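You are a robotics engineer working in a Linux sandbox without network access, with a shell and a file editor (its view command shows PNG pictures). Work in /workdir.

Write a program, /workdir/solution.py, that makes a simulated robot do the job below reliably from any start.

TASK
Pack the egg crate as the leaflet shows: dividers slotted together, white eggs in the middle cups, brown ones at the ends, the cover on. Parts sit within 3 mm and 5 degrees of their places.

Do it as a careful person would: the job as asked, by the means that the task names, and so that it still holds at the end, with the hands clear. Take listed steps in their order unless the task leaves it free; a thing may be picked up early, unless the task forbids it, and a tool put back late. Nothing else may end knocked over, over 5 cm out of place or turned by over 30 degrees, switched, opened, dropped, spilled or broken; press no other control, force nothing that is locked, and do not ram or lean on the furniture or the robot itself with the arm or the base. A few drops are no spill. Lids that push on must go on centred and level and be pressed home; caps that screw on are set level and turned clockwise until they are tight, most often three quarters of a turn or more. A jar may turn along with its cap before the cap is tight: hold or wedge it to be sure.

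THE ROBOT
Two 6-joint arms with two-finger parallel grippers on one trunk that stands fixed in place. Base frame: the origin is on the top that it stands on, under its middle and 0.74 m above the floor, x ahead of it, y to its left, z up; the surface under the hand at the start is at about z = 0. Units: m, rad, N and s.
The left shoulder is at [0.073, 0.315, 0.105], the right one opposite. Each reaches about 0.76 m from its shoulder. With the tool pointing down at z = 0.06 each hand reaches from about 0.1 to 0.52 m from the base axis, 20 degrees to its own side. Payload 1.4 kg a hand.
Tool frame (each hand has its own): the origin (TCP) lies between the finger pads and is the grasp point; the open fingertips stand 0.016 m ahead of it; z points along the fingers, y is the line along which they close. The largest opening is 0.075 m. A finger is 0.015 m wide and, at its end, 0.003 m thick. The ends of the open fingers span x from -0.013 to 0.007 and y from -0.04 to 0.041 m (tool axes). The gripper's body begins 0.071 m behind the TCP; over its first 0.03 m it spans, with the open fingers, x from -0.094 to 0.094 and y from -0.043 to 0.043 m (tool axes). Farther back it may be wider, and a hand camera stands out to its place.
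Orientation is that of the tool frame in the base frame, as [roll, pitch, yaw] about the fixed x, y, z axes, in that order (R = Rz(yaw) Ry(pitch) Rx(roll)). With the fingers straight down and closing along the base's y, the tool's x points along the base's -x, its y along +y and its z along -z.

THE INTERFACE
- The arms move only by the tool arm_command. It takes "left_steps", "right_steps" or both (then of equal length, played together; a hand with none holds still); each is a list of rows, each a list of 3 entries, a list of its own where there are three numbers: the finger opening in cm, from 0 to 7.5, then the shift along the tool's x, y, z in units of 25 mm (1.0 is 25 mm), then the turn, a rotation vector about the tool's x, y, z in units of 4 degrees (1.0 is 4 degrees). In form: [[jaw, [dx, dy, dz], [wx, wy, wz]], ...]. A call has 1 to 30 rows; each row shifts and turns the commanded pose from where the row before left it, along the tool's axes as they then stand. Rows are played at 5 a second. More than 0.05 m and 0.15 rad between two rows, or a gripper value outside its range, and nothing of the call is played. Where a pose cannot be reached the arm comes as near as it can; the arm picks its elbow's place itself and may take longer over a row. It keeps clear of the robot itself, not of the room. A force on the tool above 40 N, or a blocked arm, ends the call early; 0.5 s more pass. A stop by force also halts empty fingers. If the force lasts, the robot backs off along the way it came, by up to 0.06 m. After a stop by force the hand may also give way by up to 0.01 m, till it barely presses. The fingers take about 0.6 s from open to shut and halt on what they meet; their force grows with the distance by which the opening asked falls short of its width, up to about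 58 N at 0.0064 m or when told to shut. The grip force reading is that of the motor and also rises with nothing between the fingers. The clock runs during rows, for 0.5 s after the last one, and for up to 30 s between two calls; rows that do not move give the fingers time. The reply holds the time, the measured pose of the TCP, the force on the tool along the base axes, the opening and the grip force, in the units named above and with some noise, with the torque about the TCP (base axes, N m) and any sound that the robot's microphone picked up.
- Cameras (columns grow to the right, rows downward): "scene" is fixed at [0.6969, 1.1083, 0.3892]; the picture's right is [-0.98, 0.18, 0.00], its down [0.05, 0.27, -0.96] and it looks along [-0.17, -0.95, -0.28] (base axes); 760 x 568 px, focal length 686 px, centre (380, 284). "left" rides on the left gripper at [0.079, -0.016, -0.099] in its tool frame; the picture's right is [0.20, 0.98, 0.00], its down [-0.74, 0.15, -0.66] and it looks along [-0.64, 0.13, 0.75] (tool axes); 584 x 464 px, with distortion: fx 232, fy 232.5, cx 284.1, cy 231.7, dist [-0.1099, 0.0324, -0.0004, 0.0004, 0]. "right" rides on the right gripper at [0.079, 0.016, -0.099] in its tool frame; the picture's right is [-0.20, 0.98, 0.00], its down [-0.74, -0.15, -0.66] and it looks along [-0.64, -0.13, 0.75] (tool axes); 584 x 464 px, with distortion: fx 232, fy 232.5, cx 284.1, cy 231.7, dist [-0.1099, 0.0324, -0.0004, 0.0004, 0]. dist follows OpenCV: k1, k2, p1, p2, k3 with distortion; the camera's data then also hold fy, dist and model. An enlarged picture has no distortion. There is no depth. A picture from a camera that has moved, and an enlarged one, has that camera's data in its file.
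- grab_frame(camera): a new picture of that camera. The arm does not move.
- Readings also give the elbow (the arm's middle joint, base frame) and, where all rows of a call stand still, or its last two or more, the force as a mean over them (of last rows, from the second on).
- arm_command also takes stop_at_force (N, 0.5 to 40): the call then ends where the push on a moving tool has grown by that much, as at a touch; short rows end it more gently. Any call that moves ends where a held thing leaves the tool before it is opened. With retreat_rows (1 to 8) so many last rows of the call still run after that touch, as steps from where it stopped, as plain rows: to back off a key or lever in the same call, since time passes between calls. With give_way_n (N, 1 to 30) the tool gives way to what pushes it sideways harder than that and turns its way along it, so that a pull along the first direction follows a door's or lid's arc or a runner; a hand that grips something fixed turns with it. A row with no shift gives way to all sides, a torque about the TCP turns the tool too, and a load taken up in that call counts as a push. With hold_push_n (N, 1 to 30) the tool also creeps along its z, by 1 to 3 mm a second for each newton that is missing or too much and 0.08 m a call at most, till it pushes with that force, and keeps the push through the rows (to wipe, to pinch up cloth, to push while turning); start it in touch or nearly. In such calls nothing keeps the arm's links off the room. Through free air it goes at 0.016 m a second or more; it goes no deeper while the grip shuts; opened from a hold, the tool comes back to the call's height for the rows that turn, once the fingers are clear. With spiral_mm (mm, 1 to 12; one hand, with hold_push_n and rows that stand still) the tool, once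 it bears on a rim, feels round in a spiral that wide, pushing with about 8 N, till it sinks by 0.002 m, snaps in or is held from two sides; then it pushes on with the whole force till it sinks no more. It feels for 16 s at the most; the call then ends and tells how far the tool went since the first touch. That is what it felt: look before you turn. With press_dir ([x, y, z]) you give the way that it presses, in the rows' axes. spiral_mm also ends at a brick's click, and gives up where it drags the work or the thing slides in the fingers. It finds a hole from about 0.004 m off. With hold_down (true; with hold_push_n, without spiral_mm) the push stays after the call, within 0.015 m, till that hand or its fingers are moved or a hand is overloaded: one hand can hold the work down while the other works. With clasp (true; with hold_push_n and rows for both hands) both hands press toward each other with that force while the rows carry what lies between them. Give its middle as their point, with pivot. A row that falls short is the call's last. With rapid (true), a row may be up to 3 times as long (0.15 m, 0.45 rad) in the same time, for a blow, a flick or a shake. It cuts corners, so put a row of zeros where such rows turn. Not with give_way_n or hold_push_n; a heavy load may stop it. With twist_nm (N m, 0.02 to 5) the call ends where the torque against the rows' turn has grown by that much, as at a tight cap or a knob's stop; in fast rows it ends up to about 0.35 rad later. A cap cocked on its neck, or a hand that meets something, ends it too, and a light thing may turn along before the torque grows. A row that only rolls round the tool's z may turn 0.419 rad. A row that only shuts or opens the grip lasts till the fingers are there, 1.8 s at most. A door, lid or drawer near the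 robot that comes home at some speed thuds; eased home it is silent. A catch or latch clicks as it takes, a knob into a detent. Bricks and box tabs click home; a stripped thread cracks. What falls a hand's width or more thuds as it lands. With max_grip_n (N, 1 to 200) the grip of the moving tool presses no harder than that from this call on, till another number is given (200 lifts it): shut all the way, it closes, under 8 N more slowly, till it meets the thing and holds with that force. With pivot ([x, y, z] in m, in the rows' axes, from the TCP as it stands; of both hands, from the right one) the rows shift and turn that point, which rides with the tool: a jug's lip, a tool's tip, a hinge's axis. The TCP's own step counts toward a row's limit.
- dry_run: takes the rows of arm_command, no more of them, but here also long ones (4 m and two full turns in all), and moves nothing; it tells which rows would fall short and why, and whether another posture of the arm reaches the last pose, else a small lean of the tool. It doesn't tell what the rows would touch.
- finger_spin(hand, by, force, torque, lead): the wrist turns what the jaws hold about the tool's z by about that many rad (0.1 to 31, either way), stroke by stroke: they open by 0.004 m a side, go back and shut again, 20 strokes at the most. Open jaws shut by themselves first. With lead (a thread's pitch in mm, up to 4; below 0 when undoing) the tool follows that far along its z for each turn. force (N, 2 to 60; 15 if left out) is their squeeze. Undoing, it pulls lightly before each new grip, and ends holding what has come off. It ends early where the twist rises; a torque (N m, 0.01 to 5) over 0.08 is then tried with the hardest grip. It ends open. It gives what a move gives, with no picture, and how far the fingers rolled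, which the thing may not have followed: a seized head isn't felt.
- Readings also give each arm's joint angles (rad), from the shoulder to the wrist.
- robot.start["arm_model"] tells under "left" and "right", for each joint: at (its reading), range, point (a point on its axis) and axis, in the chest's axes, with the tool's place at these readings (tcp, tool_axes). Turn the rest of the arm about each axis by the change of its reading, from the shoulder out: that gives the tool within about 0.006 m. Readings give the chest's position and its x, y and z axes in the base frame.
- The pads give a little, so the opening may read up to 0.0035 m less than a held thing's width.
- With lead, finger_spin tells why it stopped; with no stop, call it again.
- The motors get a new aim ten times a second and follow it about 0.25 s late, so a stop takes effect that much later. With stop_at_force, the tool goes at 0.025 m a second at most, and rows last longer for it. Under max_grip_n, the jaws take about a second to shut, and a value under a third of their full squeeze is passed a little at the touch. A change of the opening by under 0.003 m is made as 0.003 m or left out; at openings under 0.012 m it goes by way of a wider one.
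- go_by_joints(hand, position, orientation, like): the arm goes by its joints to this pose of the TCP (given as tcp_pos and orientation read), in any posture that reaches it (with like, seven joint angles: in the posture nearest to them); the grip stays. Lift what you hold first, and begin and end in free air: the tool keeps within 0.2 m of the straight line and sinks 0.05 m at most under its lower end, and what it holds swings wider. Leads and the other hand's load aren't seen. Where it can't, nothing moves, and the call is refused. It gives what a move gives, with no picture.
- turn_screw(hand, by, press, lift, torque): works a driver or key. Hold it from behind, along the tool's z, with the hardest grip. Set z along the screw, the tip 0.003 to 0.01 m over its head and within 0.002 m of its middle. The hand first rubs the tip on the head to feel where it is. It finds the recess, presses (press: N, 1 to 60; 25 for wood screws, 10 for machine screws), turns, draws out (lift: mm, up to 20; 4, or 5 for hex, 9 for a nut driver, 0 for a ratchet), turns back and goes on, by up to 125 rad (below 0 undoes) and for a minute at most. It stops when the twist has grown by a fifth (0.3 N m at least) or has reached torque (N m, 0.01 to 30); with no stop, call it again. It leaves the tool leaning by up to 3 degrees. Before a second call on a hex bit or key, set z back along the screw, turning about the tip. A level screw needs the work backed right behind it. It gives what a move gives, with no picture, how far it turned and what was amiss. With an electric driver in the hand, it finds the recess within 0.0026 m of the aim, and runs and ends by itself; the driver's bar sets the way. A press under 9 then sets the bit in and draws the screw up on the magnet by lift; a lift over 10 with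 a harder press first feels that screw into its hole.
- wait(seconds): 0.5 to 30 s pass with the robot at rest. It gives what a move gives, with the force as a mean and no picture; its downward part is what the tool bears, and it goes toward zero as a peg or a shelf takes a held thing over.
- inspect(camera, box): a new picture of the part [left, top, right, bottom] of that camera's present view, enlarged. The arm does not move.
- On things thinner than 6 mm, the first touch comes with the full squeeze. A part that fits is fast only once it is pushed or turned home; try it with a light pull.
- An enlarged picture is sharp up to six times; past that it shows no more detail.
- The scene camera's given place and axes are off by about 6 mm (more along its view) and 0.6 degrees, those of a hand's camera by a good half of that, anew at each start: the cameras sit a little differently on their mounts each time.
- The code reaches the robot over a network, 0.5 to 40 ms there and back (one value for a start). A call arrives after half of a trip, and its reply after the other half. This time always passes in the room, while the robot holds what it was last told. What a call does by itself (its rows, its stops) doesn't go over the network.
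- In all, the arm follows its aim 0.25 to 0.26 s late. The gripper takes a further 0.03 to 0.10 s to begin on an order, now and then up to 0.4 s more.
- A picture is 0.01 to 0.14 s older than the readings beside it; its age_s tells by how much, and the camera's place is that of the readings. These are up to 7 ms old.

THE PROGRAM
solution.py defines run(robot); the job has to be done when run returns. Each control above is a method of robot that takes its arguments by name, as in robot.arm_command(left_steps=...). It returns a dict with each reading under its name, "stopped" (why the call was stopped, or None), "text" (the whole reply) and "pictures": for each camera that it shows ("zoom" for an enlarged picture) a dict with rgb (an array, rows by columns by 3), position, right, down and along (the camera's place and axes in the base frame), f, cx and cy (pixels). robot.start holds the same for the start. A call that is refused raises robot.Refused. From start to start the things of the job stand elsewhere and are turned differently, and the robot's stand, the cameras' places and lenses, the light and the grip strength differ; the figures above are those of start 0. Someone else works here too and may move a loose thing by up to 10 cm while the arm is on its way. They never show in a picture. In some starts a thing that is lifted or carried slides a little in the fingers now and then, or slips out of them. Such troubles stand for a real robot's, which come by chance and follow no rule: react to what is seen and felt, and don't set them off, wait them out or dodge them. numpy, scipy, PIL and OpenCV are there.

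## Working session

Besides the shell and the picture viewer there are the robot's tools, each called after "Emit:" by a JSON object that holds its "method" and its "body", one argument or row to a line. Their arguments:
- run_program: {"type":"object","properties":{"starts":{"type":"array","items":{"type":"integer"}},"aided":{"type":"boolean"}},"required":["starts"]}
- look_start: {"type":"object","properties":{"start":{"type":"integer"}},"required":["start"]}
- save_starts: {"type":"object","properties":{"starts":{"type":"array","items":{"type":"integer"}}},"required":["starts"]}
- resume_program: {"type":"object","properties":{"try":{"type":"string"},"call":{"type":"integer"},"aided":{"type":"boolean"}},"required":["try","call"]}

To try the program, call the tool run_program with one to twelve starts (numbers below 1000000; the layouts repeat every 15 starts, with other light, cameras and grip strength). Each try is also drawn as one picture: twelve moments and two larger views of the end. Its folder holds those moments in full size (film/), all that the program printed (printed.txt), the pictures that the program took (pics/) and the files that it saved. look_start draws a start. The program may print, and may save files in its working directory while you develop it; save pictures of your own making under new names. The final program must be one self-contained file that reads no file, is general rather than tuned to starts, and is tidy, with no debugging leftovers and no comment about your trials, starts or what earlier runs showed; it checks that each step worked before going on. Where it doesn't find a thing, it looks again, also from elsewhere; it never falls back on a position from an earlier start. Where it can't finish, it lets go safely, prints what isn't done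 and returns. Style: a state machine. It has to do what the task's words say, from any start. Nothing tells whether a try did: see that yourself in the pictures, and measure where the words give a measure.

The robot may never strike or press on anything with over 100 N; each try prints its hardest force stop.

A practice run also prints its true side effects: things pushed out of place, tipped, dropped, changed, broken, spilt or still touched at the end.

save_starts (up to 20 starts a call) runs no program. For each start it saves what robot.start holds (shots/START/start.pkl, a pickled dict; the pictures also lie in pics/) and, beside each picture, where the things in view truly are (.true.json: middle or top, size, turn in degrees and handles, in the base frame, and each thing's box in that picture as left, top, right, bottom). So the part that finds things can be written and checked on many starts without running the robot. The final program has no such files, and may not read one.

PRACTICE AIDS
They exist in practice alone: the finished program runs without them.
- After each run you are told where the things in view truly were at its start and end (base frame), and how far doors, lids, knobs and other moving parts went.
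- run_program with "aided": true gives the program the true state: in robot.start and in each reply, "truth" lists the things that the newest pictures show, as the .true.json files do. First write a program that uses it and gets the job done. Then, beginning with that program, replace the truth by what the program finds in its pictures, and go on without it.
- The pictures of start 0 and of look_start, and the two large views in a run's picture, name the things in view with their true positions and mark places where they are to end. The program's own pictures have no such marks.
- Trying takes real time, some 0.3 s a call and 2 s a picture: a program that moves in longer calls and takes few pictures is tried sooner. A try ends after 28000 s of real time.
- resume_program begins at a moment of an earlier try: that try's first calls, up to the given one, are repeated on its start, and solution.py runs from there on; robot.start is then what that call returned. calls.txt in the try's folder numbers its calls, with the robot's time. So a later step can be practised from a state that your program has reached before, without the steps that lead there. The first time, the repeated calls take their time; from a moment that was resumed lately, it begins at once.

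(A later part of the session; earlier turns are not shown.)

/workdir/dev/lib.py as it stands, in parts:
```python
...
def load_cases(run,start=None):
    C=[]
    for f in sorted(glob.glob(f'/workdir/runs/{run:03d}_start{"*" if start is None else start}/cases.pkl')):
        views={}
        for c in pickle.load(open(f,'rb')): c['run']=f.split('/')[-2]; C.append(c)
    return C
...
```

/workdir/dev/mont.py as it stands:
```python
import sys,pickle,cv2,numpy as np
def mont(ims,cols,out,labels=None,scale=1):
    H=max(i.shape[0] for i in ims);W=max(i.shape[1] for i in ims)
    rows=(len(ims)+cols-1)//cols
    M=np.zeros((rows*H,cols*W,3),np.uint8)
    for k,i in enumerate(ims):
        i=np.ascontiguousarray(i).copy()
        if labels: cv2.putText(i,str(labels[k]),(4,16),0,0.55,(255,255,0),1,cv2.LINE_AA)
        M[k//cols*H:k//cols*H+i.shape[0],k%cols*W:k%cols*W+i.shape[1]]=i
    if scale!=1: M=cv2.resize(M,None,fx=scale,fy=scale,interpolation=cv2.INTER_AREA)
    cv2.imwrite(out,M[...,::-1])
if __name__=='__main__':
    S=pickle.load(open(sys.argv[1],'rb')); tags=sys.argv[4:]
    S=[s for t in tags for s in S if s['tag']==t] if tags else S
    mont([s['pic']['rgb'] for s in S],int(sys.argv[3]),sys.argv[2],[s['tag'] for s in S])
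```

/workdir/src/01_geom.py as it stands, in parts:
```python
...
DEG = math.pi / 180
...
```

```bash
cd /workdir; cat dev/hooks.py dev/exp7.py; cat dev/build.sh
```

```text
# ======== DEV HOOKS
import pickle as _pk, time as _tm
np.set_printoptions(precision=2,suppress=True,linewidth=170)
def fmt(d): return '('+' '.join(f'{x*1e3:.1f}' for x in d[:3])+' | '+' '.join(f'{x/DEG:.2f}' for x in d[3:])+')'
def truth_T(th,z=0): return flat(th['centre'][0],th['centre'][1],th['yaw']*DEG,z)
_N=[0]; OBS=[]; CASES=[]; LAST={}
import sys as _sys, types as _ty
_m=_ty.ModuleType('sol'); _sys.modules['sol']=_m
for _c in (Shape,EggShape,Group,Body): _c.__module__='sol'; setattr(_m,_c.__name__,_c)
_vinit=View.__init__
def _vinit2(self,picture): _vinit(self,picture); self.picture=picture; self.truth=LAST.get('truth')
View.__init__=_vinit2
class Spy:
    def __init__(s,r): s.r=r; s.start=r.start; s.Refused=r.Refused; s.n=0
    def __getattr__(s,k):
        def f(**a):
            out=getattr(s.r,k)(**a); s.n+=1; LAST['n']=s.n
            if out.get('pictures'): LAST['truth']=out.get('truth')
            for key in out:
                if any(x in key for x in('sound','heard','reach','short','microphone')): print('   !!',key,out[key])
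            return out
        return f
def true_things(name=''):
    t=LAST.get('truth') or []
    t=t['things'] if isinstance(t,dict) else t
    return [x for x in t if name in x['name']]
def dev_run(body):
    def run(robot):
        try: body(Spy(robot))
        finally: _pk.dump(OBS,open('obs.pkl','wb')); _pk.dump(CASES,open('cases.pkl','wb'))
    return run
def _draw(view,body,others):
    e=Edges(view,body,others)
    if not hasattr(view,'canvas'): view.canvas=view.rgb.copy()
    if not len(e): return
    px=view.project(apply(body.T,e.points)); f,m=e.search(body.T,1.5,0.6)
    for p,q,mm_ in zip(px,f,m):
        ok=mm_>0.4 and np.linalg.norm(p-q)<1.05
        cv2.circle(view.canvas,(int(p[0]*16),int(p[1]*16)),11,(0,255,0) if ok else (255,0,0),-1,cv2.LINE_AA,4)
_search=World.search
def _search2(self,view,frame,extra=0.0):
    fit=_search(self,view,frame,extra)
    if not hasattr(view,'n'): _N[0]+=1; view.n=_N[0]
    b=frame.body()
    print(f'   see v{view.n} {view.camera.name} {frame.name}: s{fit.support:.2f} n{fit.count} {fmt(gap(b.T,fit.T))}')
    _draw(view,Body(b.shape,fit.T),self.occluders(view,frame))
    cv2.imwrite(f'v{view.n:03d}.jpg',view.canvas[...,::-1],[1,92])
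    CASES.append(dict(n=view.n,cam=view.camera.name,pic=view.picture,VT=view.T.copy(),name=frame.name,body=b,fit=fit.T,s=fit.support,doubt=self.chart.doubt(frame,view.camera)+extra,others=self.occluders(view,frame),held=getattr(frame,'holder',None) in self.arms,truth=getattr(view,'truth',None)))
    if fit.info is not None and hasattr(view.camera,'arm'):
        a=view.camera.arm
        OBS.append(dict(v=view.n,name=frame.name,arm=a.name,read=a.read,aim=a.aim,mount=view.camera.mount.T,rel=inv(view.T)@fit.T,s=fit.support,n=fit.count,load=a.load and a.load.name))
    return fit
World.search=_search2
_play=Arm.play
VERB=[1]
def _play2(self,aims,**o):
    try: _play(self,aims,**o)
    finally:
        if VERB[0]: print(f'      {self.name[0]} {len(aims)}r at {self.at*1e3} lag {fmt(gap(self.read,self.aim))} F{self.force} w{self.width*1e3:.1f} g{self.squeeze}')
Arm.play=_play2
def truth_world(robot):
    "things from the truth with some noise"
    w=World(robot); tr={}
    for t in robot.start['truth']['scene']['things'] if isinstance(robot.start['truth'],dict) and 'scene' in robot.start['truth'] else (robot.start['truth']['things'] if isinstance(robot.start['truth'],dict) else robot.start['truth']):
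        tr.setdefault(t['name'],[]).append(t)
    R=resting(5*MM,1.5*DEG)
    w.crate=w.add('crate',CRATE,truth_T(tr['egg crate'][0],CRATE_FEET),R)
    w.cover=w.add('cover',COVER,truth_T(tr['crate cover'][0]),R)
    w.leaflet=w.add('leaflet',LEAFLET,truth_T(tr['leaflet'][0]),R)
    L=truth_T(tr['long divider'][0]); c=np.mean([t['centre'] for t in tr['long divider']+tr['short divider']],0)
    if (L[:3,3]-c)@L[:3,1]<0: L=L@flat(0,0,math.pi)
    w.rack=w.add('rack',RACK,L@flat(0,-45*MM,0),R)
    w.dividers=[w.add(k,DIVIDER[k],S,spread(mm(1,.4,.2),np.array([1.5,.1,.5])*DEG),w.rack) for k,S in RACK_SLOTS]
    eggs=[(t['name'].split()[0],t) for k in('brown hen egg','white hen egg') for t in tr[k]]
    on=[t for k,t in eggs if abs(t['centre'][2]-0.038)<0.002]; best=None
    for cup in BOARD_CUPS:
        B=truth_T(on[0])@flat(-cup[0],-cup[1],0); P=apply(B,BOARD_CUPS)
        n=sum(np.linalg.norm(P-t['centre'],axis=1).min()<0.004 for t in on)
        if best is None or n>best[0]: best=(n,B)
    w.board=w.add('board',BOARD,best[1],R); w.eggs=[]
    for k,t in eggs:
        if t in on:
            P=apply(w.board.T,BOARD_CUPS); i=np.linalg.norm(P-t['centre'],axis=1).argmin()
            w.eggs.append(w.add(k,EGG[k],pose(p=BOARD_CUPS[i]),spread(.5*MM,1*DEG),w.board))
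        else: w.eggs.append(w.add(k,EGG[k],pose(p=t['centre']),spread(4*MM,10*DEG)))
    return w

def divider_grips(kind):
    grips,costs=[],[]
    for flip in (0,math.pi):
        for tilt in np.arange(-10,46,5)*DEG:
            for x in mm(0,-8,8,-15,15,-22,22):
                R=down(flip,tilt); tip=np.array([x,0,DIVIDER_HEIGHT-17*MM+5*MM*abs(math.sin(tilt))])
                grips.append(pose(R,tip-R@[0,0,TIP])); costs.append(abs(tilt)+abs(x)*8)
    return np.array(grips),np.array(costs)
def choose(w,arm,thing,grips,costs,targets,wide,lift=45*MM):
    obst=w.obstacles(arm,thing); opts=[]
    pick=thing.T@grips
    up=pose(p=Z*lift)
    s0=np.minimum(slack(arm.joints(pick)),slack(arm.joints(up@pick)))
    for t in targets:
        s=np.minimum(s0,np.minimum(slack(arm.joints(t@grips)),slack(arm.joints(up@t@grips))))
        opts+=[(costs[i]+2*max(0,0.4-s[i]),i,t) for i in np.flatnonzero(s>0.08)]
    for c,i,t in sorted(opts,key=lambda o:o[0]):
        cl=arm.clearance(np.array([pick[i],t@grips[i]]),wide,obst)
        if cl.min()>1.5*MM: print('grip',i,c,cl*1e3); return grips[i],t
    raise Setback('no grip')

def peck(arm,place,depth,tries,lift=7*MM):
    load=arm.load; reach,blocked,sank=6*MM,0,1
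    for k in range(tries):
        miss=gap(load.T,place); height=-miss[2]
        print('   peck',k,fmt(gap(np.eye(4),inv(place)@load.T)),arm.force[2],'reach',reach)
        if height<depth: return True
        stuck=sank<1.5*MM
        if stuck:
            blocked+=1; reach+=1.2*MM*(arm.force[2]<1.5 and reach<10*MM)-1*MM*(arm.force[2]>4)
        if blocked>3: miss[:2]+=DRAWS[k,:2]*0.7*MM
        miss*=0.6; miss[2]=0
        turned=nudged(load.T,miss)@inv(load.estimate.T)
        aim=nudged(arm.aim,gap(arm.T,turned)); aim[2,3]=arm.read[2,3]-reach
        arm.play([shifted(aim,Z*h*(reach+3*MM)) for h in((1,1,.6,.3,0,0) if stuck else(.2,0,0))])
        sank=height+gap(load.T,place)[2]
    return False

ALPHAS=np.arange(-70,131,10)*DEG
def egg_holds():
    return np.array([[pose(R,Z*3.5*MM-R@mm(-3.5,0,8)) for R in (down(h*15*DEG,a) for h in range(24))] for a in ALPHAS])
def hold_costs(w,arm,egg,T,width):
    H=(T@HOLDS).reshape(-1,4,4); s=np.minimum(slack(arm.joints(H)),slack(arm.joints(pose(p=Z*45*MM)@H)))
    cost=np.full(len(H),np.inf); ok=np.flatnonzero(s>0.06)
    if len(ok):
        cl=arm.clearance(H[ok],width,w.obstacles(arm,egg),cap=8*MM)
        cost[ok]=np.where(cl>0.5*MM,(8*MM-cl)*100+2*np.maximum(0,0.4-s[ok])+0.15*np.abs(arm.joints(H[ok])[:,5]),np.inf)
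    return cost.reshape(len(ALPHAS),-1)
HOLDS=egg_holds()
def tilt_of(T): return T[:2,2]/DEG
def body(robot):
    w=truth_world(robot); arm=w.arms[0]; VERB[0]=0
    v=w.scene.took(View(robot.start['pictures']['scene']))
    for t in (w.crate,w.cover,w.rack,w.board): w.observe(v,t)
    v=arm.camera.took(View(robot.start['pictures']['left'])); w.observe(v,arm)
    for n,d in enumerate(w.dividers):
        slot=CRATE_SLOTS[n][1]
        G,t=choose(w,arm,d,*divider_grips(d.name),[w.crate.T@slot@flat(0,0,a,5*MM) for a in(0,math.pi)],14*MM)
        slot=inv(w.crate.T)@t@flat(0,0,0,-5*MM)
        arm.jaw=22*MM
        arm.travel(shifted(d.T@G,Z*35*MM),w.obstacles(arm))
        v=w.picture(arm.camera); w.observe(v,w.rack); w.observe(v,arm); w.observe(v,d)
        arm.move(d.T@G); arm.settle(d.T@G,1.5*MM,0.6*DEG,3)
        v=w.picture(arm.camera); w.observe(v,w.rack); w.observe(v,d)
        arm.grip(0)
        H=inv(arm.T)@d.T; H[:3,:3]=swing(H[:3,1],Y*np.sign(H[1,1]))@H[:3,:3]; H[1,3]=0; d.put(arm,H,spread(mm(1,.3,1),np.array([.6,.7,.3])*DEG)); arm.load=d
        arm.rise(40*MM)
        v=w.picture(arm.camera,[d]); w.observe(v,d,0.4)
        goal=lambda h: shifted(w.crate.T@slot,Z*h)@inv(d.estimate.T)
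        top=16*MM if n==0 else 26*MM
        arm.travel(goal(top+20*MM),w.obstacles(arm))
        v=w.picture(arm.camera); w.observe(v,w.crate)
        for rnd in range(4):
            arm.move(goal(top+5*MM)); arm.settle(goal(top+5*MM),1.5*MM,0.4*DEG,2)
            v=w.picture(arm.camera); w.observe(v,w.crate); w.observe(v,d,0.4)
            if peck(arm,w.crate.T@slot,6*MM,16): break
            arm.rise(15*MM)
        arm.grip(14*MM); arm.load=None; d.put(w.crate,slot,spread(mm(.6,.4,.3),np.array([1.5,.2,.3])*DEG)); arm.rise(45*MM)
        v=w.picture(arm.camera); w.observe(v,w.crate); w.observe(v,d)
    free={'white':[2,3],'brown':[0,1,4,5]}
    for n,e in enumerate(sorted(w.eggs,key=lambda e:e.name!='white')):
        cup=pose(p=CRATE_CUPS[free[e.name].pop(0)])
        a=hold_costs(w,arm,e,e.T,58*MM); b=hold_costs(w,arm,e,w.crate.T@cup,52*MM)
        i=(a.min(1)+b.min(1)+np.abs(ALPHAS)).argmin(); G=HOLDS[i,a[i].argmin()]; P=HOLDS[i,b[i].argmin()]
        print('EGG',n,e.name,ALPHAS[i]/DEG,a[i].min(),b[i].min())
        arm.jaw=58*MM
        arm.travel(shifted(e.T@G,Z*45*MM),w.obstacles(arm))
        v=w.picture(arm.camera); w.observe(v,w.board); w.observe(v,e)
        arm.move(e.T@G); arm.settle(e.T@G,1.2*MM,0.8*DEG,3)
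        v=w.picture(arm.camera); w.observe(v,w.board); w.observe(v,e)
        arm.settle(e.T@G,1.2*MM,0.8*DEG,2); print('at grip',fmt(gap(np.eye(4),inv(arm.T)@e.T@G)))
        arm.grip(0,(8,12,16)[n%3]); print('w',arm.width,arm.squeeze)
        H=inv(arm.T)@e.T; e.put(arm,H,spread(1.5*MM,3*DEG)); arm.load=e
        arm.rise(45*MM); print('w',arm.width,arm.squeeze)
        v=w.picture(arm.camera,[e]); w.observe(v,e); print('held',tilt_of(e.T),[t['tilt'] for t in true_things('egg') if t['centre'][2]>0.06])
        v=w.picture(w.scene,[e]); w.observe(v,e); print('held',tilt_of(e.T))
        slot=cup@P@inv(G)
        goal=lambda h: shifted(w.crate.T@slot,Z*h)@inv(e.estimate.T)
        arm.travel(goal(45*MM),w.obstacles(arm))
        v=w.picture(arm.camera); w.observe(v,w.crate)
        arm.move(goal(8*MM)); arm.settle(goal(8*MM),1.2*MM,0.6*DEG,2)
        v=w.picture(arm.camera); w.observe(v,w.crate); w.observe(v,e)
        for k in range(3):
            miss=gap(e.T,w.crate.T@slot); print('   put',fmt(-miss),arm.force[2]); miss[2]=0
            aim=nudged(arm.aim,miss*0.6); aim[2,3]=arm.read[2,3]-6.5*MM; arm.play([between(arm.aim,aim,.5),aim,aim])
        print('   put',fmt(-gap(e.T,w.crate.T@slot)),arm.force[2])
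        arm.rise(3*MM)
        arm.grip(52*MM); arm.load=None; e.put(w.crate,cup,spread(1*MM,4*DEG)); arm.rise(45*MM)
        v=w.picture(arm.camera); w.observe(v,w.crate); w.observe(v,e)
        print('placed',tilt_of(e.T),[(t['tilt'],t['centre']) for t in true_things('hen') if np.linalg.norm(e.at-t['centre'])<0.025])
        v=w.picture(w.scene,[e]); w.observe(v,e); print('placed',tilt_of(e.T))
run=dev_run(body)
#!/bin/sh
# usage: build.sh [extra dev files]
cd /workdir; cat src/[01]*.py "$@" > solution.py; python3 -m py_compile solution.py && wc -l solution.py
```

```bash
cd /workdir; cat dev/lib.py; ls runs; grep -E "peck|EGG|placed|held|grip" runs/011_start1/printed.txt | cut -c1-170 | head -130
```

```text
import glob,pickle,json,sys,time
for _f in sorted(glob.glob('/workdir/src/0*.py')):
    exec(compile(open(_f).read(),_f,'exec'))
sys.path.insert(0,'/workdir/dev')
from mont import mont
np.set_printoptions(precision=3,suppress=True,linewidth=170)
def load_shots(run): return {s['tag']:s for s in pickle.load(open(glob.glob(f'/workdir/runs/{run:03d}_*/shots.pkl')[0],'rb'))}
def draw(view,bodies,k=1,others=(),crop=None,found=True):
    im=cv2.resize(view.rgb,None,fx=k,fy=k,interpolation=cv2.INTER_CUBIC) if k!=1 else view.rgb.copy()
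    for b in bodies:
        e=Edges(view,b,[o for o in list(bodies)+list(others) if o is not b])
        if not len(e): continue
        px=view.project(apply(b.T,e.points)); f,m=e.search(b.T,1.5,0.6)
        for p,q,mm in zip(px,f,m):
            ok=mm>0.4 and np.linalg.norm(p-q)<1.05
            c=(p+0.5)*k-0.5
            cv2.circle(im,(int(c[0]*16),int(c[1]*16)),14,(0,255,0) if ok else (255,0,0),-1,cv2.LINE_AA,4)
    if crop: im=im[crop[1]*k:crop[3]*k,crop[0]*k:crop[2]*k]
    return im
def truth_T(th,z=0): return flat(th['centre'][0],th['centre'][1],th['yaw']*DEG,z)
def fmt(d): return f'{np.round(d[:3]*1e3,1)}mm {np.round(d[3:]/DEG,2)}deg'
def calibrate(make,par,items,prior,fixed=(),rounds=4,others=lambda it:(),verbose=True):
    """items: list of dict(view,T). Bundle-adjust shape parameters."""
    names=[k for k in par if k not in fixed]
    for rnd in range(rounds):
        sh=make(**par); shs=[make(**{**par,k:par[k]+0.002}) for k in names]
        n=len(names); H=np.eye(n)/3**2; g=np.zeros(n)
        for it in items:
            v=it['view']
            f=fit_pose([v],Body(sh,it['T']),prior,others(it),reaches=(4,2,1.5) if rnd<2 else (2,1.5)); it['T']=T=f.T; it['fit']=f
            e=Edges(v,Body(sh,T),others(it)); reach=[5,3,2,1.5,1.5,1.5,1.5,1.5][rnd]
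            px,m=e.search(T,reach,0.6); miss,J=e.linearised(T,px)
            eye=apply(inv(T),v.eye); p0=v.project(apply(T,e.points))
            Js=np.column_stack([((v.project(apply(T,s.edges(eye)[0][e.index]))-p0)*e.across).sum(1)/0.002 if len(s.edges(eye)[0])==len(sh.edges(eye)[0]) else np.zeros(len(e)) for s in shs])
            w=m/(1+(miss/(0.5*reach))**2)**2/0.6**2
            A=J.T@(J*w[:,None])+prior; B=J.T@(Js*w[:,None]); C=Js.T@(Js*w[:,None])
            H+=C-B.T@np.linalg.solve(A,B); g+=Js.T@(w*miss)-B.T@np.linalg.solve(A,J.T@(w*miss))
        d=np.linalg.solve(H,g); sd=np.sqrt(np.diag(np.linalg.inv(H)))
        for k,x in zip(names,d): par[k]+=x
    if verbose:
        print({k:f'{par[k]:.2f}±{s:.2f}' for k,s in zip(names,sd)})
        print([f"{it['fit'].support:.2f}/{it['fit'].misfit:.2f}" for it in items])
    return par
def load_pic(path):
    d=json.load(open(path[:-4]+'.json')); d={k:(np.array(v) if isinstance(v,list) else v) for k,v in d.items()}
    d['rgb']=cv2.imread(path)[...,::-1].copy(); return d
def reading(r,h): return pose(Rotation.from_euler('xyz',r[h+'_orientation']).as_matrix(),r[h+'_tcp_pos'])
def load_start(s):
    d=pickle.load(open(f'/workdir/shots/{s}/start.pkl','rb'))
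    d['truth']=json.load(open(f'/workdir/shots/{s}/pics/000_scene.true.json'))['things']; return d
def render(view,bodies,step=2):
    u,v=np.meshgrid(np.arange(0,view.width,step),np.arange(0,view.height,step)); px=np.c_[u.ravel(),v.ravel()]
    d,n,s,i=cast_all(bodies,view.eye,view.rays(px))
    return i.reshape(u.shape),n.reshape(u.shape+(3,))
def outline(view,bodies,im=None):
    i,n=render(view,bodies,1); im=view.rgb.copy() if im is None else im
    e=np.zeros(i.shape,bool); e[1:]|=i[1:]!=i[:-1]; e[:,1:]|=i[:,1:]!=i[:,:-1]
    im[e]=(0,255,0); return im
import types as _ty
_m=_ty.ModuleType('sol'); sys.modules['sol']=_m
for _c in (Shape,EggShape,Group,Body): setattr(_m,_c.__name__,_c)
def load_cases(run,start=None):
    C=[]
    for f in sorted(glob.glob(f'/workdir/runs/{run:03d}_start{"*" if start is None else start}/cases.pkl')):
        views={}
        for c in pickle.load(open(f,'rb')): c['run']=f.split('/')[-2]; C.append(c)
    return C
def case_view(c):
    v=View(c['pic']); v.T=c['VT']; return v
002_start0
003_start0
004_start0
005_start8
006_start2
007_start0
008_start0
008_start16
009_start0
010_start0
010_start1
011_start0
011_start1
grip 143 0.7147713684334269 [1.79 1.81]
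   peck 0 (0.3 -1.2 21.0 | 0.02 0.53 -0.11) -0.5 reach 0.006
   peck 1 (-0.5 1.7 18.3 | 0.39 0.63 0.16) 0.3 reach 0.006
   peck 2 (-1.1 0.9 16.2 | 0.25 0.51 0.13) 0.7 reach 0.006
   peck 3 (-0.4 0.8 15.5 | 0.33 0.11 0.22) 2.7 reach 0.006
   peck 4 (-0.1 0.5 15.3 | 0.09 -0.02 -0.27) 3.5 reach 0.006
   peck 5 (0.4 -0.9 15.0 | -0.11 -0.03 -0.33) 3.3 reach 0.006
   peck 6 (-0.2 -1.4 15.2 | -0.52 0.06 0.01) 1.9 reach 0.006
   peck 7 (0.3 -0.4 15.1 | -0.27 0.07 -0.07) 3.0 reach 0.006
   peck 8 (0.3 -0.1 14.6 | -0.15 -0.15 0.10) 1.8 reach 0.006
   peck 9 (-0.3 -0.3 14.3 | -0.15 -0.15 0.10) 2.7 reach 0.006
   peck 10 (0.6 0.1 12.4 | -0.00 -0.14 0.02) 4.6 reach 0.006
   peck 11 (0.1 -0.0 11.3 | 0.09 -0.08 0.07) 4.3 reach 0.006
   peck 12 (-0.1 -0.1 11.3 | 0.20 -0.13 0.07) 3.8 reach 0.005
   peck 13 (-0.2 -0.0 11.1 | -0.01 -0.08 0.13) 3.3 reach 0.005
   peck 14 (-0.5 -0.1 11.1 | -0.01 -0.08 0.13) 3.3 reach 0.005
   peck 15 (-0.2 0.0 10.9 | 0.10 -0.13 0.02) 3.3 reach 0.005
   peck 0 (0.3 -0.1 21.7 | -0.20 0.01 -0.15) -1.4 reach 0.006
   peck 1 (-3.5 1.4 17.3 | 0.62 0.72 0.01) 2.6 reach 0.006
   peck 2 (-2.6 1.9 16.9 | 0.67 0.73 -0.02) 2.7 reach 0.006
   peck 3 (-0.7 -1.0 18.0 | -0.34 0.14 -0.05) 1.4 reach 0.006
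   peck 4 (0.6 -0.1 13.5 | -0.02 -0.24 -0.10) 1.0 reach 0.0072
   peck 5 (1.1 -0.4 10.7 | -0.02 -0.24 -0.10) 1.4 reach 0.0072
   peck 6 (1.3 0.1 9.9 | 0.03 -0.24 -0.24) 4.0 reach 0.0072
   peck 7 (0.7 0.7 10.0 | 0.23 -0.22 0.16) 3.2 reach 0.0072
   peck 8 (-0.2 0.5 9.4 | 0.23 -0.22 0.27) 3.9 reach 0.0072
   peck 9 (0.1 0.7 8.2 | -0.22 -0.25 0.13) 4.5 reach 0.0072
   peck 10 (-0.2 0.4 5.8 | -0.12 -0.25 -0.04) 4.3 reach 0.0062
grip 136 0.5563323129985824 [2.   3.29]
   peck 0 (-1.1 0.2 32.6 | -0.15 0.36 -0.15) 0.7 reach 0.006
   peck 1 (-0.7 -0.5 27.9 | 0.04 0.24 -0.14) -0.4 reach 0.006
   peck 2 (-1.5 -0.3 25.8 | -0.01 0.30 -0.11) -0.9 reach 0.006
   peck 3 (-1.2 -0.4 21.5 | 0.09 0.24 -0.16) -0.6 reach 0.006
   peck 4 (-0.8 0.5 18.2 | 0.16 -0.10 0.21) 0.8 reach 0.006
   peck 5 (-0.4 0.1 14.5 | -0.21 -0.00 0.27) 0.3 reach 0.006
   peck 6 (0.2 0.2 11.4 | -0.10 -0.11 0.22) 0.0 reach 0.006
   peck 7 (0.5 -0.5 7.4 | -0.26 0.17 0.01) 0.3 reach 0.006
   peck 8 (-0.1 -0.2 6.5 | -0.27 0.28 0.01) 3.7 reach 0.006
   peck 9 (0.2 -1.0 6.0 | 0.11 0.01 0.12) 3.2 reach 0.006
   peck 10 (-0.3 -0.1 6.3 | 0.01 -0.22 0.00) 2.6 reach 0.006
   peck 11 (-0.1 -0.2 5.5 | 0.01 -0.22 -0.11) 2.8 reach 0.006
grip 129 0.4830156291034476 [2.18 3.72]
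   peck 0 (0.9 0.5 32.0 | -0.14 0.19 -0.11) -1.1 reach 0.006
   peck 1 (-1.2 -0.3 27.9 | -0.17 0.88 -0.26) 0.6 reach 0.006
   peck 2 (0.3 -0.6 23.5 | 0.08 0.09 -0.40) 0.8 reach 0.006
   peck 3 (-1.0 -0.1 20.6 | 0.07 0.32 -0.40) 0.1 reach 0.006
   peck 4 (-0.9 -0.2 18.5 | -0.04 0.31 -0.07) 0.9 reach 0.006
   peck 5 (-0.4 -1.1 15.1 | 0.08 0.20 0.06) 2.7 reach 0.006
   peck 6 (-0.8 0.2 14.7 | -0.04 0.42 -0.07) 3.5 reach 0.006
   peck 7 (1.1 0.1 11.9 | -0.04 -0.61 0.18) 1.0 reach 0.006
   peck 8 (-0.5 -0.0 9.4 | -0.11 -0.27 0.14) 1.7 reach 0.006
   peck 9 (-0.5 -0.3 9.2 | -0.12 -0.21 0.14) 5.6 reach 0.006
   peck 10 (-0.7 -0.5 9.2 | -0.14 0.19 0.20) 4.4 reach 0.005
   peck 11 (-0.8 -0.5 9.2 | -0.14 0.30 0.20) 3.7 reach 0.004
   peck 12 (0.4 -0.9 9.3 | -0.02 -0.03 0.16) 1.0 reach 0.004
   peck 13 (-0.3 -0.7 9.3 | 0.08 0.09 0.01) 2.8 reach 0.0052
   peck 14 (-0.2 -0.7 9.2 | 0.08 0.09 0.01) 3.4 reach 0.0052
   peck 15 (0.6 -0.2 9.3 | -0.02 -0.09 -0.18) 3.1 reach 0.0052
   peck 0 (0.1 0.6 33.2 | 0.05 -0.03 0.04) -0.8 reach 0.006
   peck 1 (-2.7 0.2 30.0 | 0.07 0.39 0.09) 1.1 reach 0.006
   peck 2 (-0.2 0.2 26.4 | 0.09 0.11 -0.08) 1.3 reach 0.006
   peck 3 (-0.8 0.0 23.3 | 0.09 0.11 -0.08) 1.1 reach 0.006
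   peck 4 (-0.9 0.5 19.7 | 0.09 -0.01 -0.20) -0.3 reach 0.006
   peck 5 (-0.5 -0.1 17.0 | 0.09 0.05 -0.08) 0.5 reach 0.006
   peck 6 (-0.3 -0.0 15.4 | 0.09 0.05 -0.08) 3.1 reach 0.006
   peck 7 (-0.4 0.3 15.3 | 0.09 0.11 -0.20) 3.7 reach 0.006
   peck 8 (0.1 0.0 14.9 | -0.39 -0.09 0.15) 4.4 reach 0.006
   peck 9 (0.8 0.0 14.9 | -0.22 -0.19 0.21) 3.9 reach 0.005
   peck 10 (0.5 -0.3 14.8 | -0.17 -0.08 0.19) 5.5 reach 0.005
   peck 11 (0.4 -0.1 14.9 | -0.17 -0.08 0.19) 2.9 reach 0.004
   peck 12 (-0.0 -0.9 14.9 | -0.18 -0.02 0.19) 2.8 reach 0.004
   peck 13 (-1.6 -0.6 15.7 | 0.09 -0.06 -0.31) 3.0 reach 0.004
   peck 14 (-0.8 -0.8 15.7 | 0.09 0.05 -0.20) 3.4 reach 0.004
   peck 15 (0.6 -0.4 15.3 | 0.07 0.34 -0.20) 2.2 reach 0.004
   peck 0 (0.6 1.4 31.9 | 0.36 -0.22 0.06) -0.2 reach 0.006
   peck 1 (-2.1 0.2 26.6 | 0.21 0.61 -0.11) 0.5 reach 0.006
   peck 2 (-0.8 0.4 21.0 | 0.12 0.32 -0.07) 0.8 reach 0.006
   peck 3 (-1.5 -0.1 17.6 | 0.02 0.20 -0.03) 0.6 reach 0.006
   peck 4 (-0.6 0.6 14.9 | 0.02 0.20 -0.15) 2.7 reach 0.006
   peck 5 (-1.1 -0.1 14.6 | -0.09 0.37 -0.11) 3.4 reach 0.006
   peck 6 (-1.0 -0.8 14.5 | -0.04 0.31 -0.01) 4.8 reach 0.006
   peck 7 (0.1 0.8 15.3 | 0.04 -0.20 -0.15) 0.9 reach 0.005
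   peck 8 (-0.5 -0.6 15.4 | 0.03 -0.03 0.08) 2.2 reach 0.0062
   peck 9 (0.5 -0.7 15.3 | 0.04 -0.20 0.02) 3.9 reach 0.0062
   peck 10 (0.5 -0.4 12.1 | -0.02 0.02 -0.01) 0.7 reach 0.0062
   peck 11 (0.8 0.0 9.2 | -0.02 -0.09 -0.01) 0.1 reach 0.0062
   peck 12 (0.5 -0.0 9.0 | -0.02 0.02 -0.01) 2.0 reach 0.0062
   peck 13 (-0.8 -0.9 9.1 | 0.04 -0.20 0.08) 3.6 reach 0.0062
   peck 14 (-1.0 -0.4 9.1 | -0.08 0.14 0.01) 4.9 reach 0.0062
   peck 15 (0.4 -0.5 9.2 | -0.02 0.02 0.10) 3.0 reach 0.0052
   peck 0 (-0.9 0.3 34.0 | -0.21 0.13 0.10) -0.4 reach 0.006
   peck 1 (-1.3 -0.7 29.0 | -0.07 0.08 -0.10) 0.2 reach 0.006
   peck 2 (-0.6 -0.3 25.1 | -0.07 0.08 -0.10) 0.3 reach 0.006
   peck 3 (-0.6 0.0 21.1 | -0.07 0.08 -0.15) 0.4 reach 0.006
   peck 4 (-0.0 -0.2 16.8 | 0.05 -0.08 -0.08) -0.1 reach 0.006
   peck 5 (-0.4 -0.2 15.0 | 0.02 0.38 -0.08) 2.3 reach 0.006
   peck 6 (-0.9 -0.1 14.8 | -0.03 0.49 -0.11) 2.9 reach 0.006
   peck 7 (-0.2 -0.3 15.2 | 0.04 0.09 0.21) 2.7 reach 0.006
   peck 8 (-0.6 0.2 14.8 | 0.05 -0.08 0.21) 4.6 reach 0.006
   peck 9 (0.8 -0.3 14.7 | -0.05 -0.32 0.25) 3.1 reach 0.005
   peck 10 (0.9 0.3 14.6 | -0.04 -0.43 0.13) 4.3 reach 0.005
   peck 11 (0.8 0.1 14.6 | -0.05 -0.32 0.13) 3.4 reach 0.004
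   peck 12 (0.9 -0.4 14.6 | 0.01 -0.31 0.23) 3.9 reach 0.004
   peck 13 (-1.2 -0.3 12.1 | -0.19 0.42 0.17) 0.0 reach 0.004
   peck 14 (-0.3 -0.5 10.7 | -0.08 0.31 0.02) 1.0 reach 0.004
   peck 15 (-0.6 -0.9 9.5 | -0.09 0.48 -0.09) 2.0 reach 0.0052
EGG 0 white 10.0 0.01633054164295569 0.6273531582291807
at grip (0.4 0.4 -0.2 | 0.34 -0.18 0.08)
held [ 1.14 -1.87] [1]
held [ 1.32 -1.93]
placed [-2.47  0.42] [(2, [0.378, 0.171, 0.041])]
placed [-2.33  1.37]
EGG 1 white 20.0 0.013667219808871556 0.5543561935364738
at grip (0.5 0.2 0.5 | -0.18 -0.30 -0.24)
held [ 0.04 -2.1 ] [1]
held [ 0.24 -1.51]
placed [-1.42 -0.03] [(1, [0.426, 0.135, 0.041])]
placed [-0.51  2.31]
EGG 2 brown 10.0 0.013007711308672112 0.6044948042679256
at grip (-0.5 -0.2 -0.8 | 0.06 -0.08 -0.32)
held [ 0.34 -1.58] [1]
held [ 0.93 -1.51]
placed [-3.51 -2.47] [(2, [0.414, 0.219, 0.041])]
placed [-2.62 -2.53]
EGG 3 brown 20.0 0.005691751046404417 0.5080682161045814
at grip (0.3 0.8 0.0 | -0.02 0.10 -0.29)
held [ 1.06 -2.38] [1]
held [ 0.8  -1.82]
placed [-2.51 -2.53] [(1, [0.462, 0.183, 0.041])]
placed [-3.94 -1.69]
```

View /workdir/start0/pics/000_scene.png

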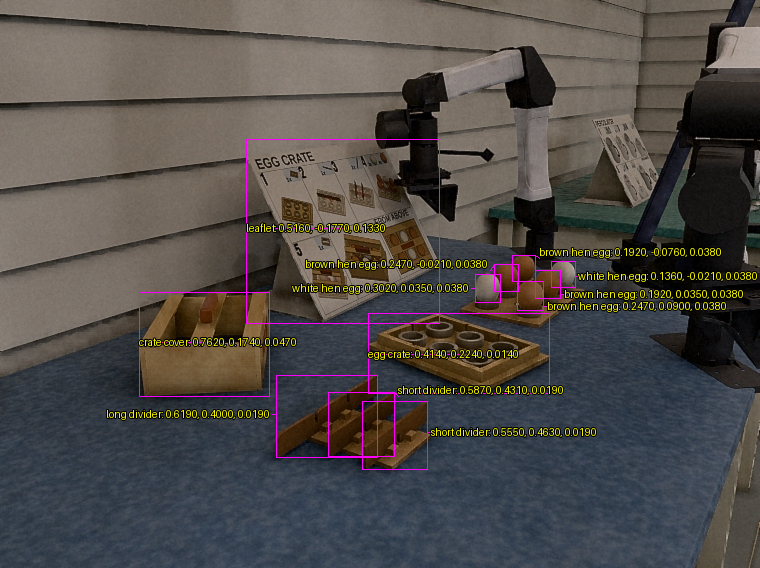

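```bash
cd /workdir; cat > dev/t5.py <<'E'
from lib import *
C=load_cases(11,1)
for c in C:
    if c['name'] in('long','short'):
        t=c['truth']; t=t['things'] if isinstance(t,dict) else t
        if not t: continue
        d=[x for x in t if 'divider' in x['name'] and np.linalg.norm(c['fit'][:3,3]+c['fit'][:3,2]*.013-x['centre'])<0.02]
        print(c['n'],c['name'],c['held'],round(c['s'],2),'fit x-axis pitch',np.round(c['fit'][2,:2]/DEG,2),[(x['centre'],x.get('tilt'),x['yaw']) for x in d])
E
cd dev; python3 t5.py; grep -E "see" ../runs/011_start1/printed.txt | sed -n 1,60p | cut -c1-120
```

```text
3 long False 0.61 fit x-axis pitch [0.02 0.22] [([0.583, 0.435, 0.019], 0, -135.0)]
4 long False 0.57 fit x-axis pitch [-0.16 -0.64] [([0.583, 0.435, 0.019], 0, -135.0)]
5 long True 0.76 fit x-axis pitch [-0.15 -0.66] [([0.585, 0.434, 0.058], 0, -135.0)]
7 long True 0.72 fit x-axis pitch [-0.93  0.17] [([0.402, 0.153, 0.045], 1, -127.0)]
8 long True 0.48 fit x-axis pitch [-0.3  -0.18] [([0.403, 0.152, 0.047], 2, -127.0)]
9 long False 0.41 fit x-axis pitch [0.1  1.14] [([0.403, 0.151, 0.032], 5, -126.0)]
10 short False 0.59 fit x-axis pitch [ 0.33 -0.37] [([0.552, 0.467, 0.019], 0, -135.0)]
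11 short False 0.56 fit x-axis pitch [ 0.15 -0.4 ] [([0.552, 0.467, 0.019], 0, -135.0)]
12 short True 0.85 fit x-axis pitch [-0.29 -0.07] [([0.55, 0.467, 0.057], 0, -135.0)]
14 short True 0.67 fit x-axis pitch [-0.3  -0.06] [([0.421, 0.176, 0.056], 1, 143.0)]
15 short False 0.39 fit x-axis pitch [-0.35  0.19] [([0.421, 0.176, 0.029], 2, 144.0)]
16 short False 0.59 fit x-axis pitch [ 0.06 -0.4 ] [([0.52, 0.499, 0.019], 0, -135.0)]
17 short False 0.58 fit x-axis pitch [ 0.02 -0.6 ] [([0.52, 0.499, 0.019], 0, -135.0)]
18 short True 0.94 fit x-axis pitch [ 0.04 -0.62] [([0.518, 0.498, 0.055], 0, -135.0)]
20 short True 0.65 fit x-axis pitch [-0.3  -0.04] [([0.383, 0.129, 0.057], 0, 143.0)]
21 short True 0.56 fit x-axis pitch [-0.03  0.17] [([0.384, 0.128, 0.058], 0, 143.0)]
22 short True 0.67 fit x-axis pitch [0.25 0.42] [([0.383, 0.128, 0.056], 1, 143.0)]
23 short True 0.65 fit x-axis pitch [-0.12 -0.12] [([0.384, 0.128, 0.059], 0, 143.0)]
24 short False 0.32 fit x-axis pitch [0.87 0.16] [([0.385, 0.128, 0.034], 6, 143.0)]
   see v1 scene crate: s0.77 n641 (3.8 1.3 -7.1 | 0.11 0.01 -0.45)
   see v1 scene cover: s0.71 n480 (-1.7 8.7 5.3 | 0.21 0.07 0.09)
   see v1 scene rack: s0.87 n142 (1.0 -3.5 -0.8 | 0.02 0.06 -0.19)
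   see v1 scene board: s0.73 n130 (1.9 2.9 1.7 | -0.06 0.07 0.19)
   see v2 left left: s0.99 n137 (0.9 -1.5 5.8 | 0.02 0.53 0.16)
   see v3 left rack: s0.86 n144 (3.7 -0.5 0.5 | -0.89 -1.51 2.71)
   see v3 left left: s0.95 n164 (-0.3 -0.5 0.3 | 0.02 0.06 -0.09)
   see v3 left long: s0.61 n188 (0.2 0.1 0.1 | -0.16 -0.14 0.03)
   see v4 left rack: s0.68 n91 (-0.8 1.6 -0.4 | -0.13 -0.10 0.29)
   see v4 left long: s0.57 n127 (-0.0 1.3 -0.7 | 0.36 0.15 0.40)
   see v5 left long: s0.76 n93 (0.4 0.9 -0.8 | 0.14 0.23 0.03)
   see v6 left crate: s0.96 n399 (-0.6 -6.3 -2.2 | -0.68 -0.16 -0.02)
   see v7 left crate: s0.97 n447 (0.2 0.1 -0.1 | 0.01 0.04 0.07)
   see v7 left long: s0.72 n92 (0.2 0.3 -0.1 | 0.46 -0.70 -0.24)
   see v8 left crate: s0.97 n446 (-0.7 -0.3 0.4 | 0.04 0.04 -0.05)
   see v8 left long: s0.48 n61 (0.1 0.4 0.3 | 0.31 -0.22 -0.39)
   see v9 left crate: s0.95 n484 (0.6 0.9 -0.2 | -0.02 -0.07 0.07)
   see v9 left long: s0.41 n104 (-0.4 0.2 0.1 | -0.74 -0.88 -0.81)
   see v10 left rack: s0.85 n183 (-0.3 4.0 0.9 | 0.34 -0.12 0.04)
   see v10 left left: s0.85 n144 (-0.4 -0.6 0.3 | -0.17 0.08 0.38)
   see v10 left short: s0.59 n123 (0.1 0.2 -0.3 | -0.00 0.48 0.22)
   see v11 left rack: s0.73 n149 (0.0 0.6 0.1 | 0.31 0.10 0.07)
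   see v11 left short: s0.56 n109 (-0.1 0.1 -0.1 | -0.02 0.21 0.15)
   see v12 left short: s0.85 n78 (0.5 0.6 -0.8 | 0.16 -0.54 0.11)
   see v13 left crate: s0.88 n412 (-3.6 -1.7 -1.6 | 0.30 -0.51 -0.07)
   see v14 left crate: s0.85 n407 (0.4 0.4 -0.0 | 0.04 -0.04 0.15)
   see v14 left short: s0.67 n71 (0.3 -0.1 -0.4 | -0.00 0.10 -0.04)
   see v15 left crate: s0.89 n452 (0.1 -0.2 0.3 | -0.03 -0.03 -0.01)
   see v15 left short: s0.39 n72 (0.6 0.9 0.1 | -0.32 -0.19 0.04)
   see v16 left rack: s0.85 n234 (-0.1 3.6 0.2 | 0.31 -0.34 0.12)
   see v16 left left: s0.96 n164 (-0.2 -0.3 0.5 | -0.08 0.03 -0.10)
   see v16 left short: s0.59 n127 (0.3 0.4 -0.7 | 0.20 0.31 0.11)
   see v17 left rack: s0.82 n211 (0.3 -0.3 -0.4 | 0.01 -0.01 -0.05)
   see v17 left short: s0.58 n113 (0.1 0.3 -0.4 | 0.17 0.21 0.12)
   see v18 left short: s0.94 n87 (0.1 0.4 -0.3 | 0.26 -0.32 0.01)
   see v19 left crate: s0.86 n485 (-2.1 -0.9 -0.5 | 0.10 -0.17 -0.07)
   see v20 left crate: s0.84 n459 (0.3 -0.4 -0.1 | -0.02 -0.05 -0.02)
   see v20 left short: s0.65 n71 (0.0 0.1 0.2 | -0.17 -0.06 -0.02)
   see v21 left crate: s0.87 n475 (-0.6 0.4 -0.2 | -0.04 0.02 -0.06)
   see v21 left short: s0.56 n62 (0.1 0.0 0.0 | -0.12 0.01 -0.00)
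   see v22 left crate: s0.85 n467 (0.1 0.6 0.4 | -0.02 -0.04 -0.02)
   see v22 left short: s0.67 n72 (0.0 0.0 0.2 | 0.01 0.06 0.02)
   see v23 left crate: s0.86 n464 (-0.5 -0.4 -0.2 | 0.05 -0.00 -0.20)
   see v23 left short: s0.65 n71 (0.1 -0.0 -0.0 | -0.03 0.06 0.01)
   see v24 left crate: s0.89 n524 (0.4 1.6 0.1 | -0.01 -0.02 0.06)
   see v24 left short: s0.32 n66 (1.6 2.0 0.2 | 0.45 0.78 0.03)
   see v25 left board: s0.65 n64 (1.7 0.0 0.5 | -0.59 -0.65 -0.14)
   see v25 left white: s1.00 n64 (-0.5 0.5 -0.6 | -0.50 0.03 0.07)
   see v26 left board: s0.64 n57 (0.4 -0.0 0.0 | -0.55 -0.02 -0.24)
   see v26 left white: s0.93 n52 (0.1 -0.1 -0.5 | 0.24 0.24 -0.01)
   see v27 left white: s0.88 n52 (0.8 -0.4 -1.0 | 2.02 1.85 -0.23)
   see v28 scene white: s0.98 n44 (-0.5 -2.7 -1.8 | -0.64 -0.44 3.10)
   see v29 left crate: s0.84 n432 (-1.6 -0.0 -1.4 | 0.06 0.48 0.03)
   see v30 left crate: s0.82 n407 (-0.6 -0.4 0.1 | -0.02 -0.09 -0.09)
   see v30 left white: s0.75 n44 (0.0 0.1 0.0 | 0.14 0.58 -0.29)
   see v31 left crate: s0.85 n470 (-0.5 -0.9 0.1 | -0.02 0.07 -0.19)
   see v31 left white: s1.00 n64 (-0.3 -0.2 -1.4 | -1.03 -2.98 -0.06)
   see v32 scene white: s0.91 n30 (-1.1 -1.8 -2.2 | -1.21 0.99 6.16)
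   see v33 left board: s0.65 n113 (-2.1 1.2 2.4 | -0.25 -0.15 0.02)
   see v33 left white: s1.00 n60 (0.5 0.1 -1.1 | -0.67 -0.02 -0.01)
```

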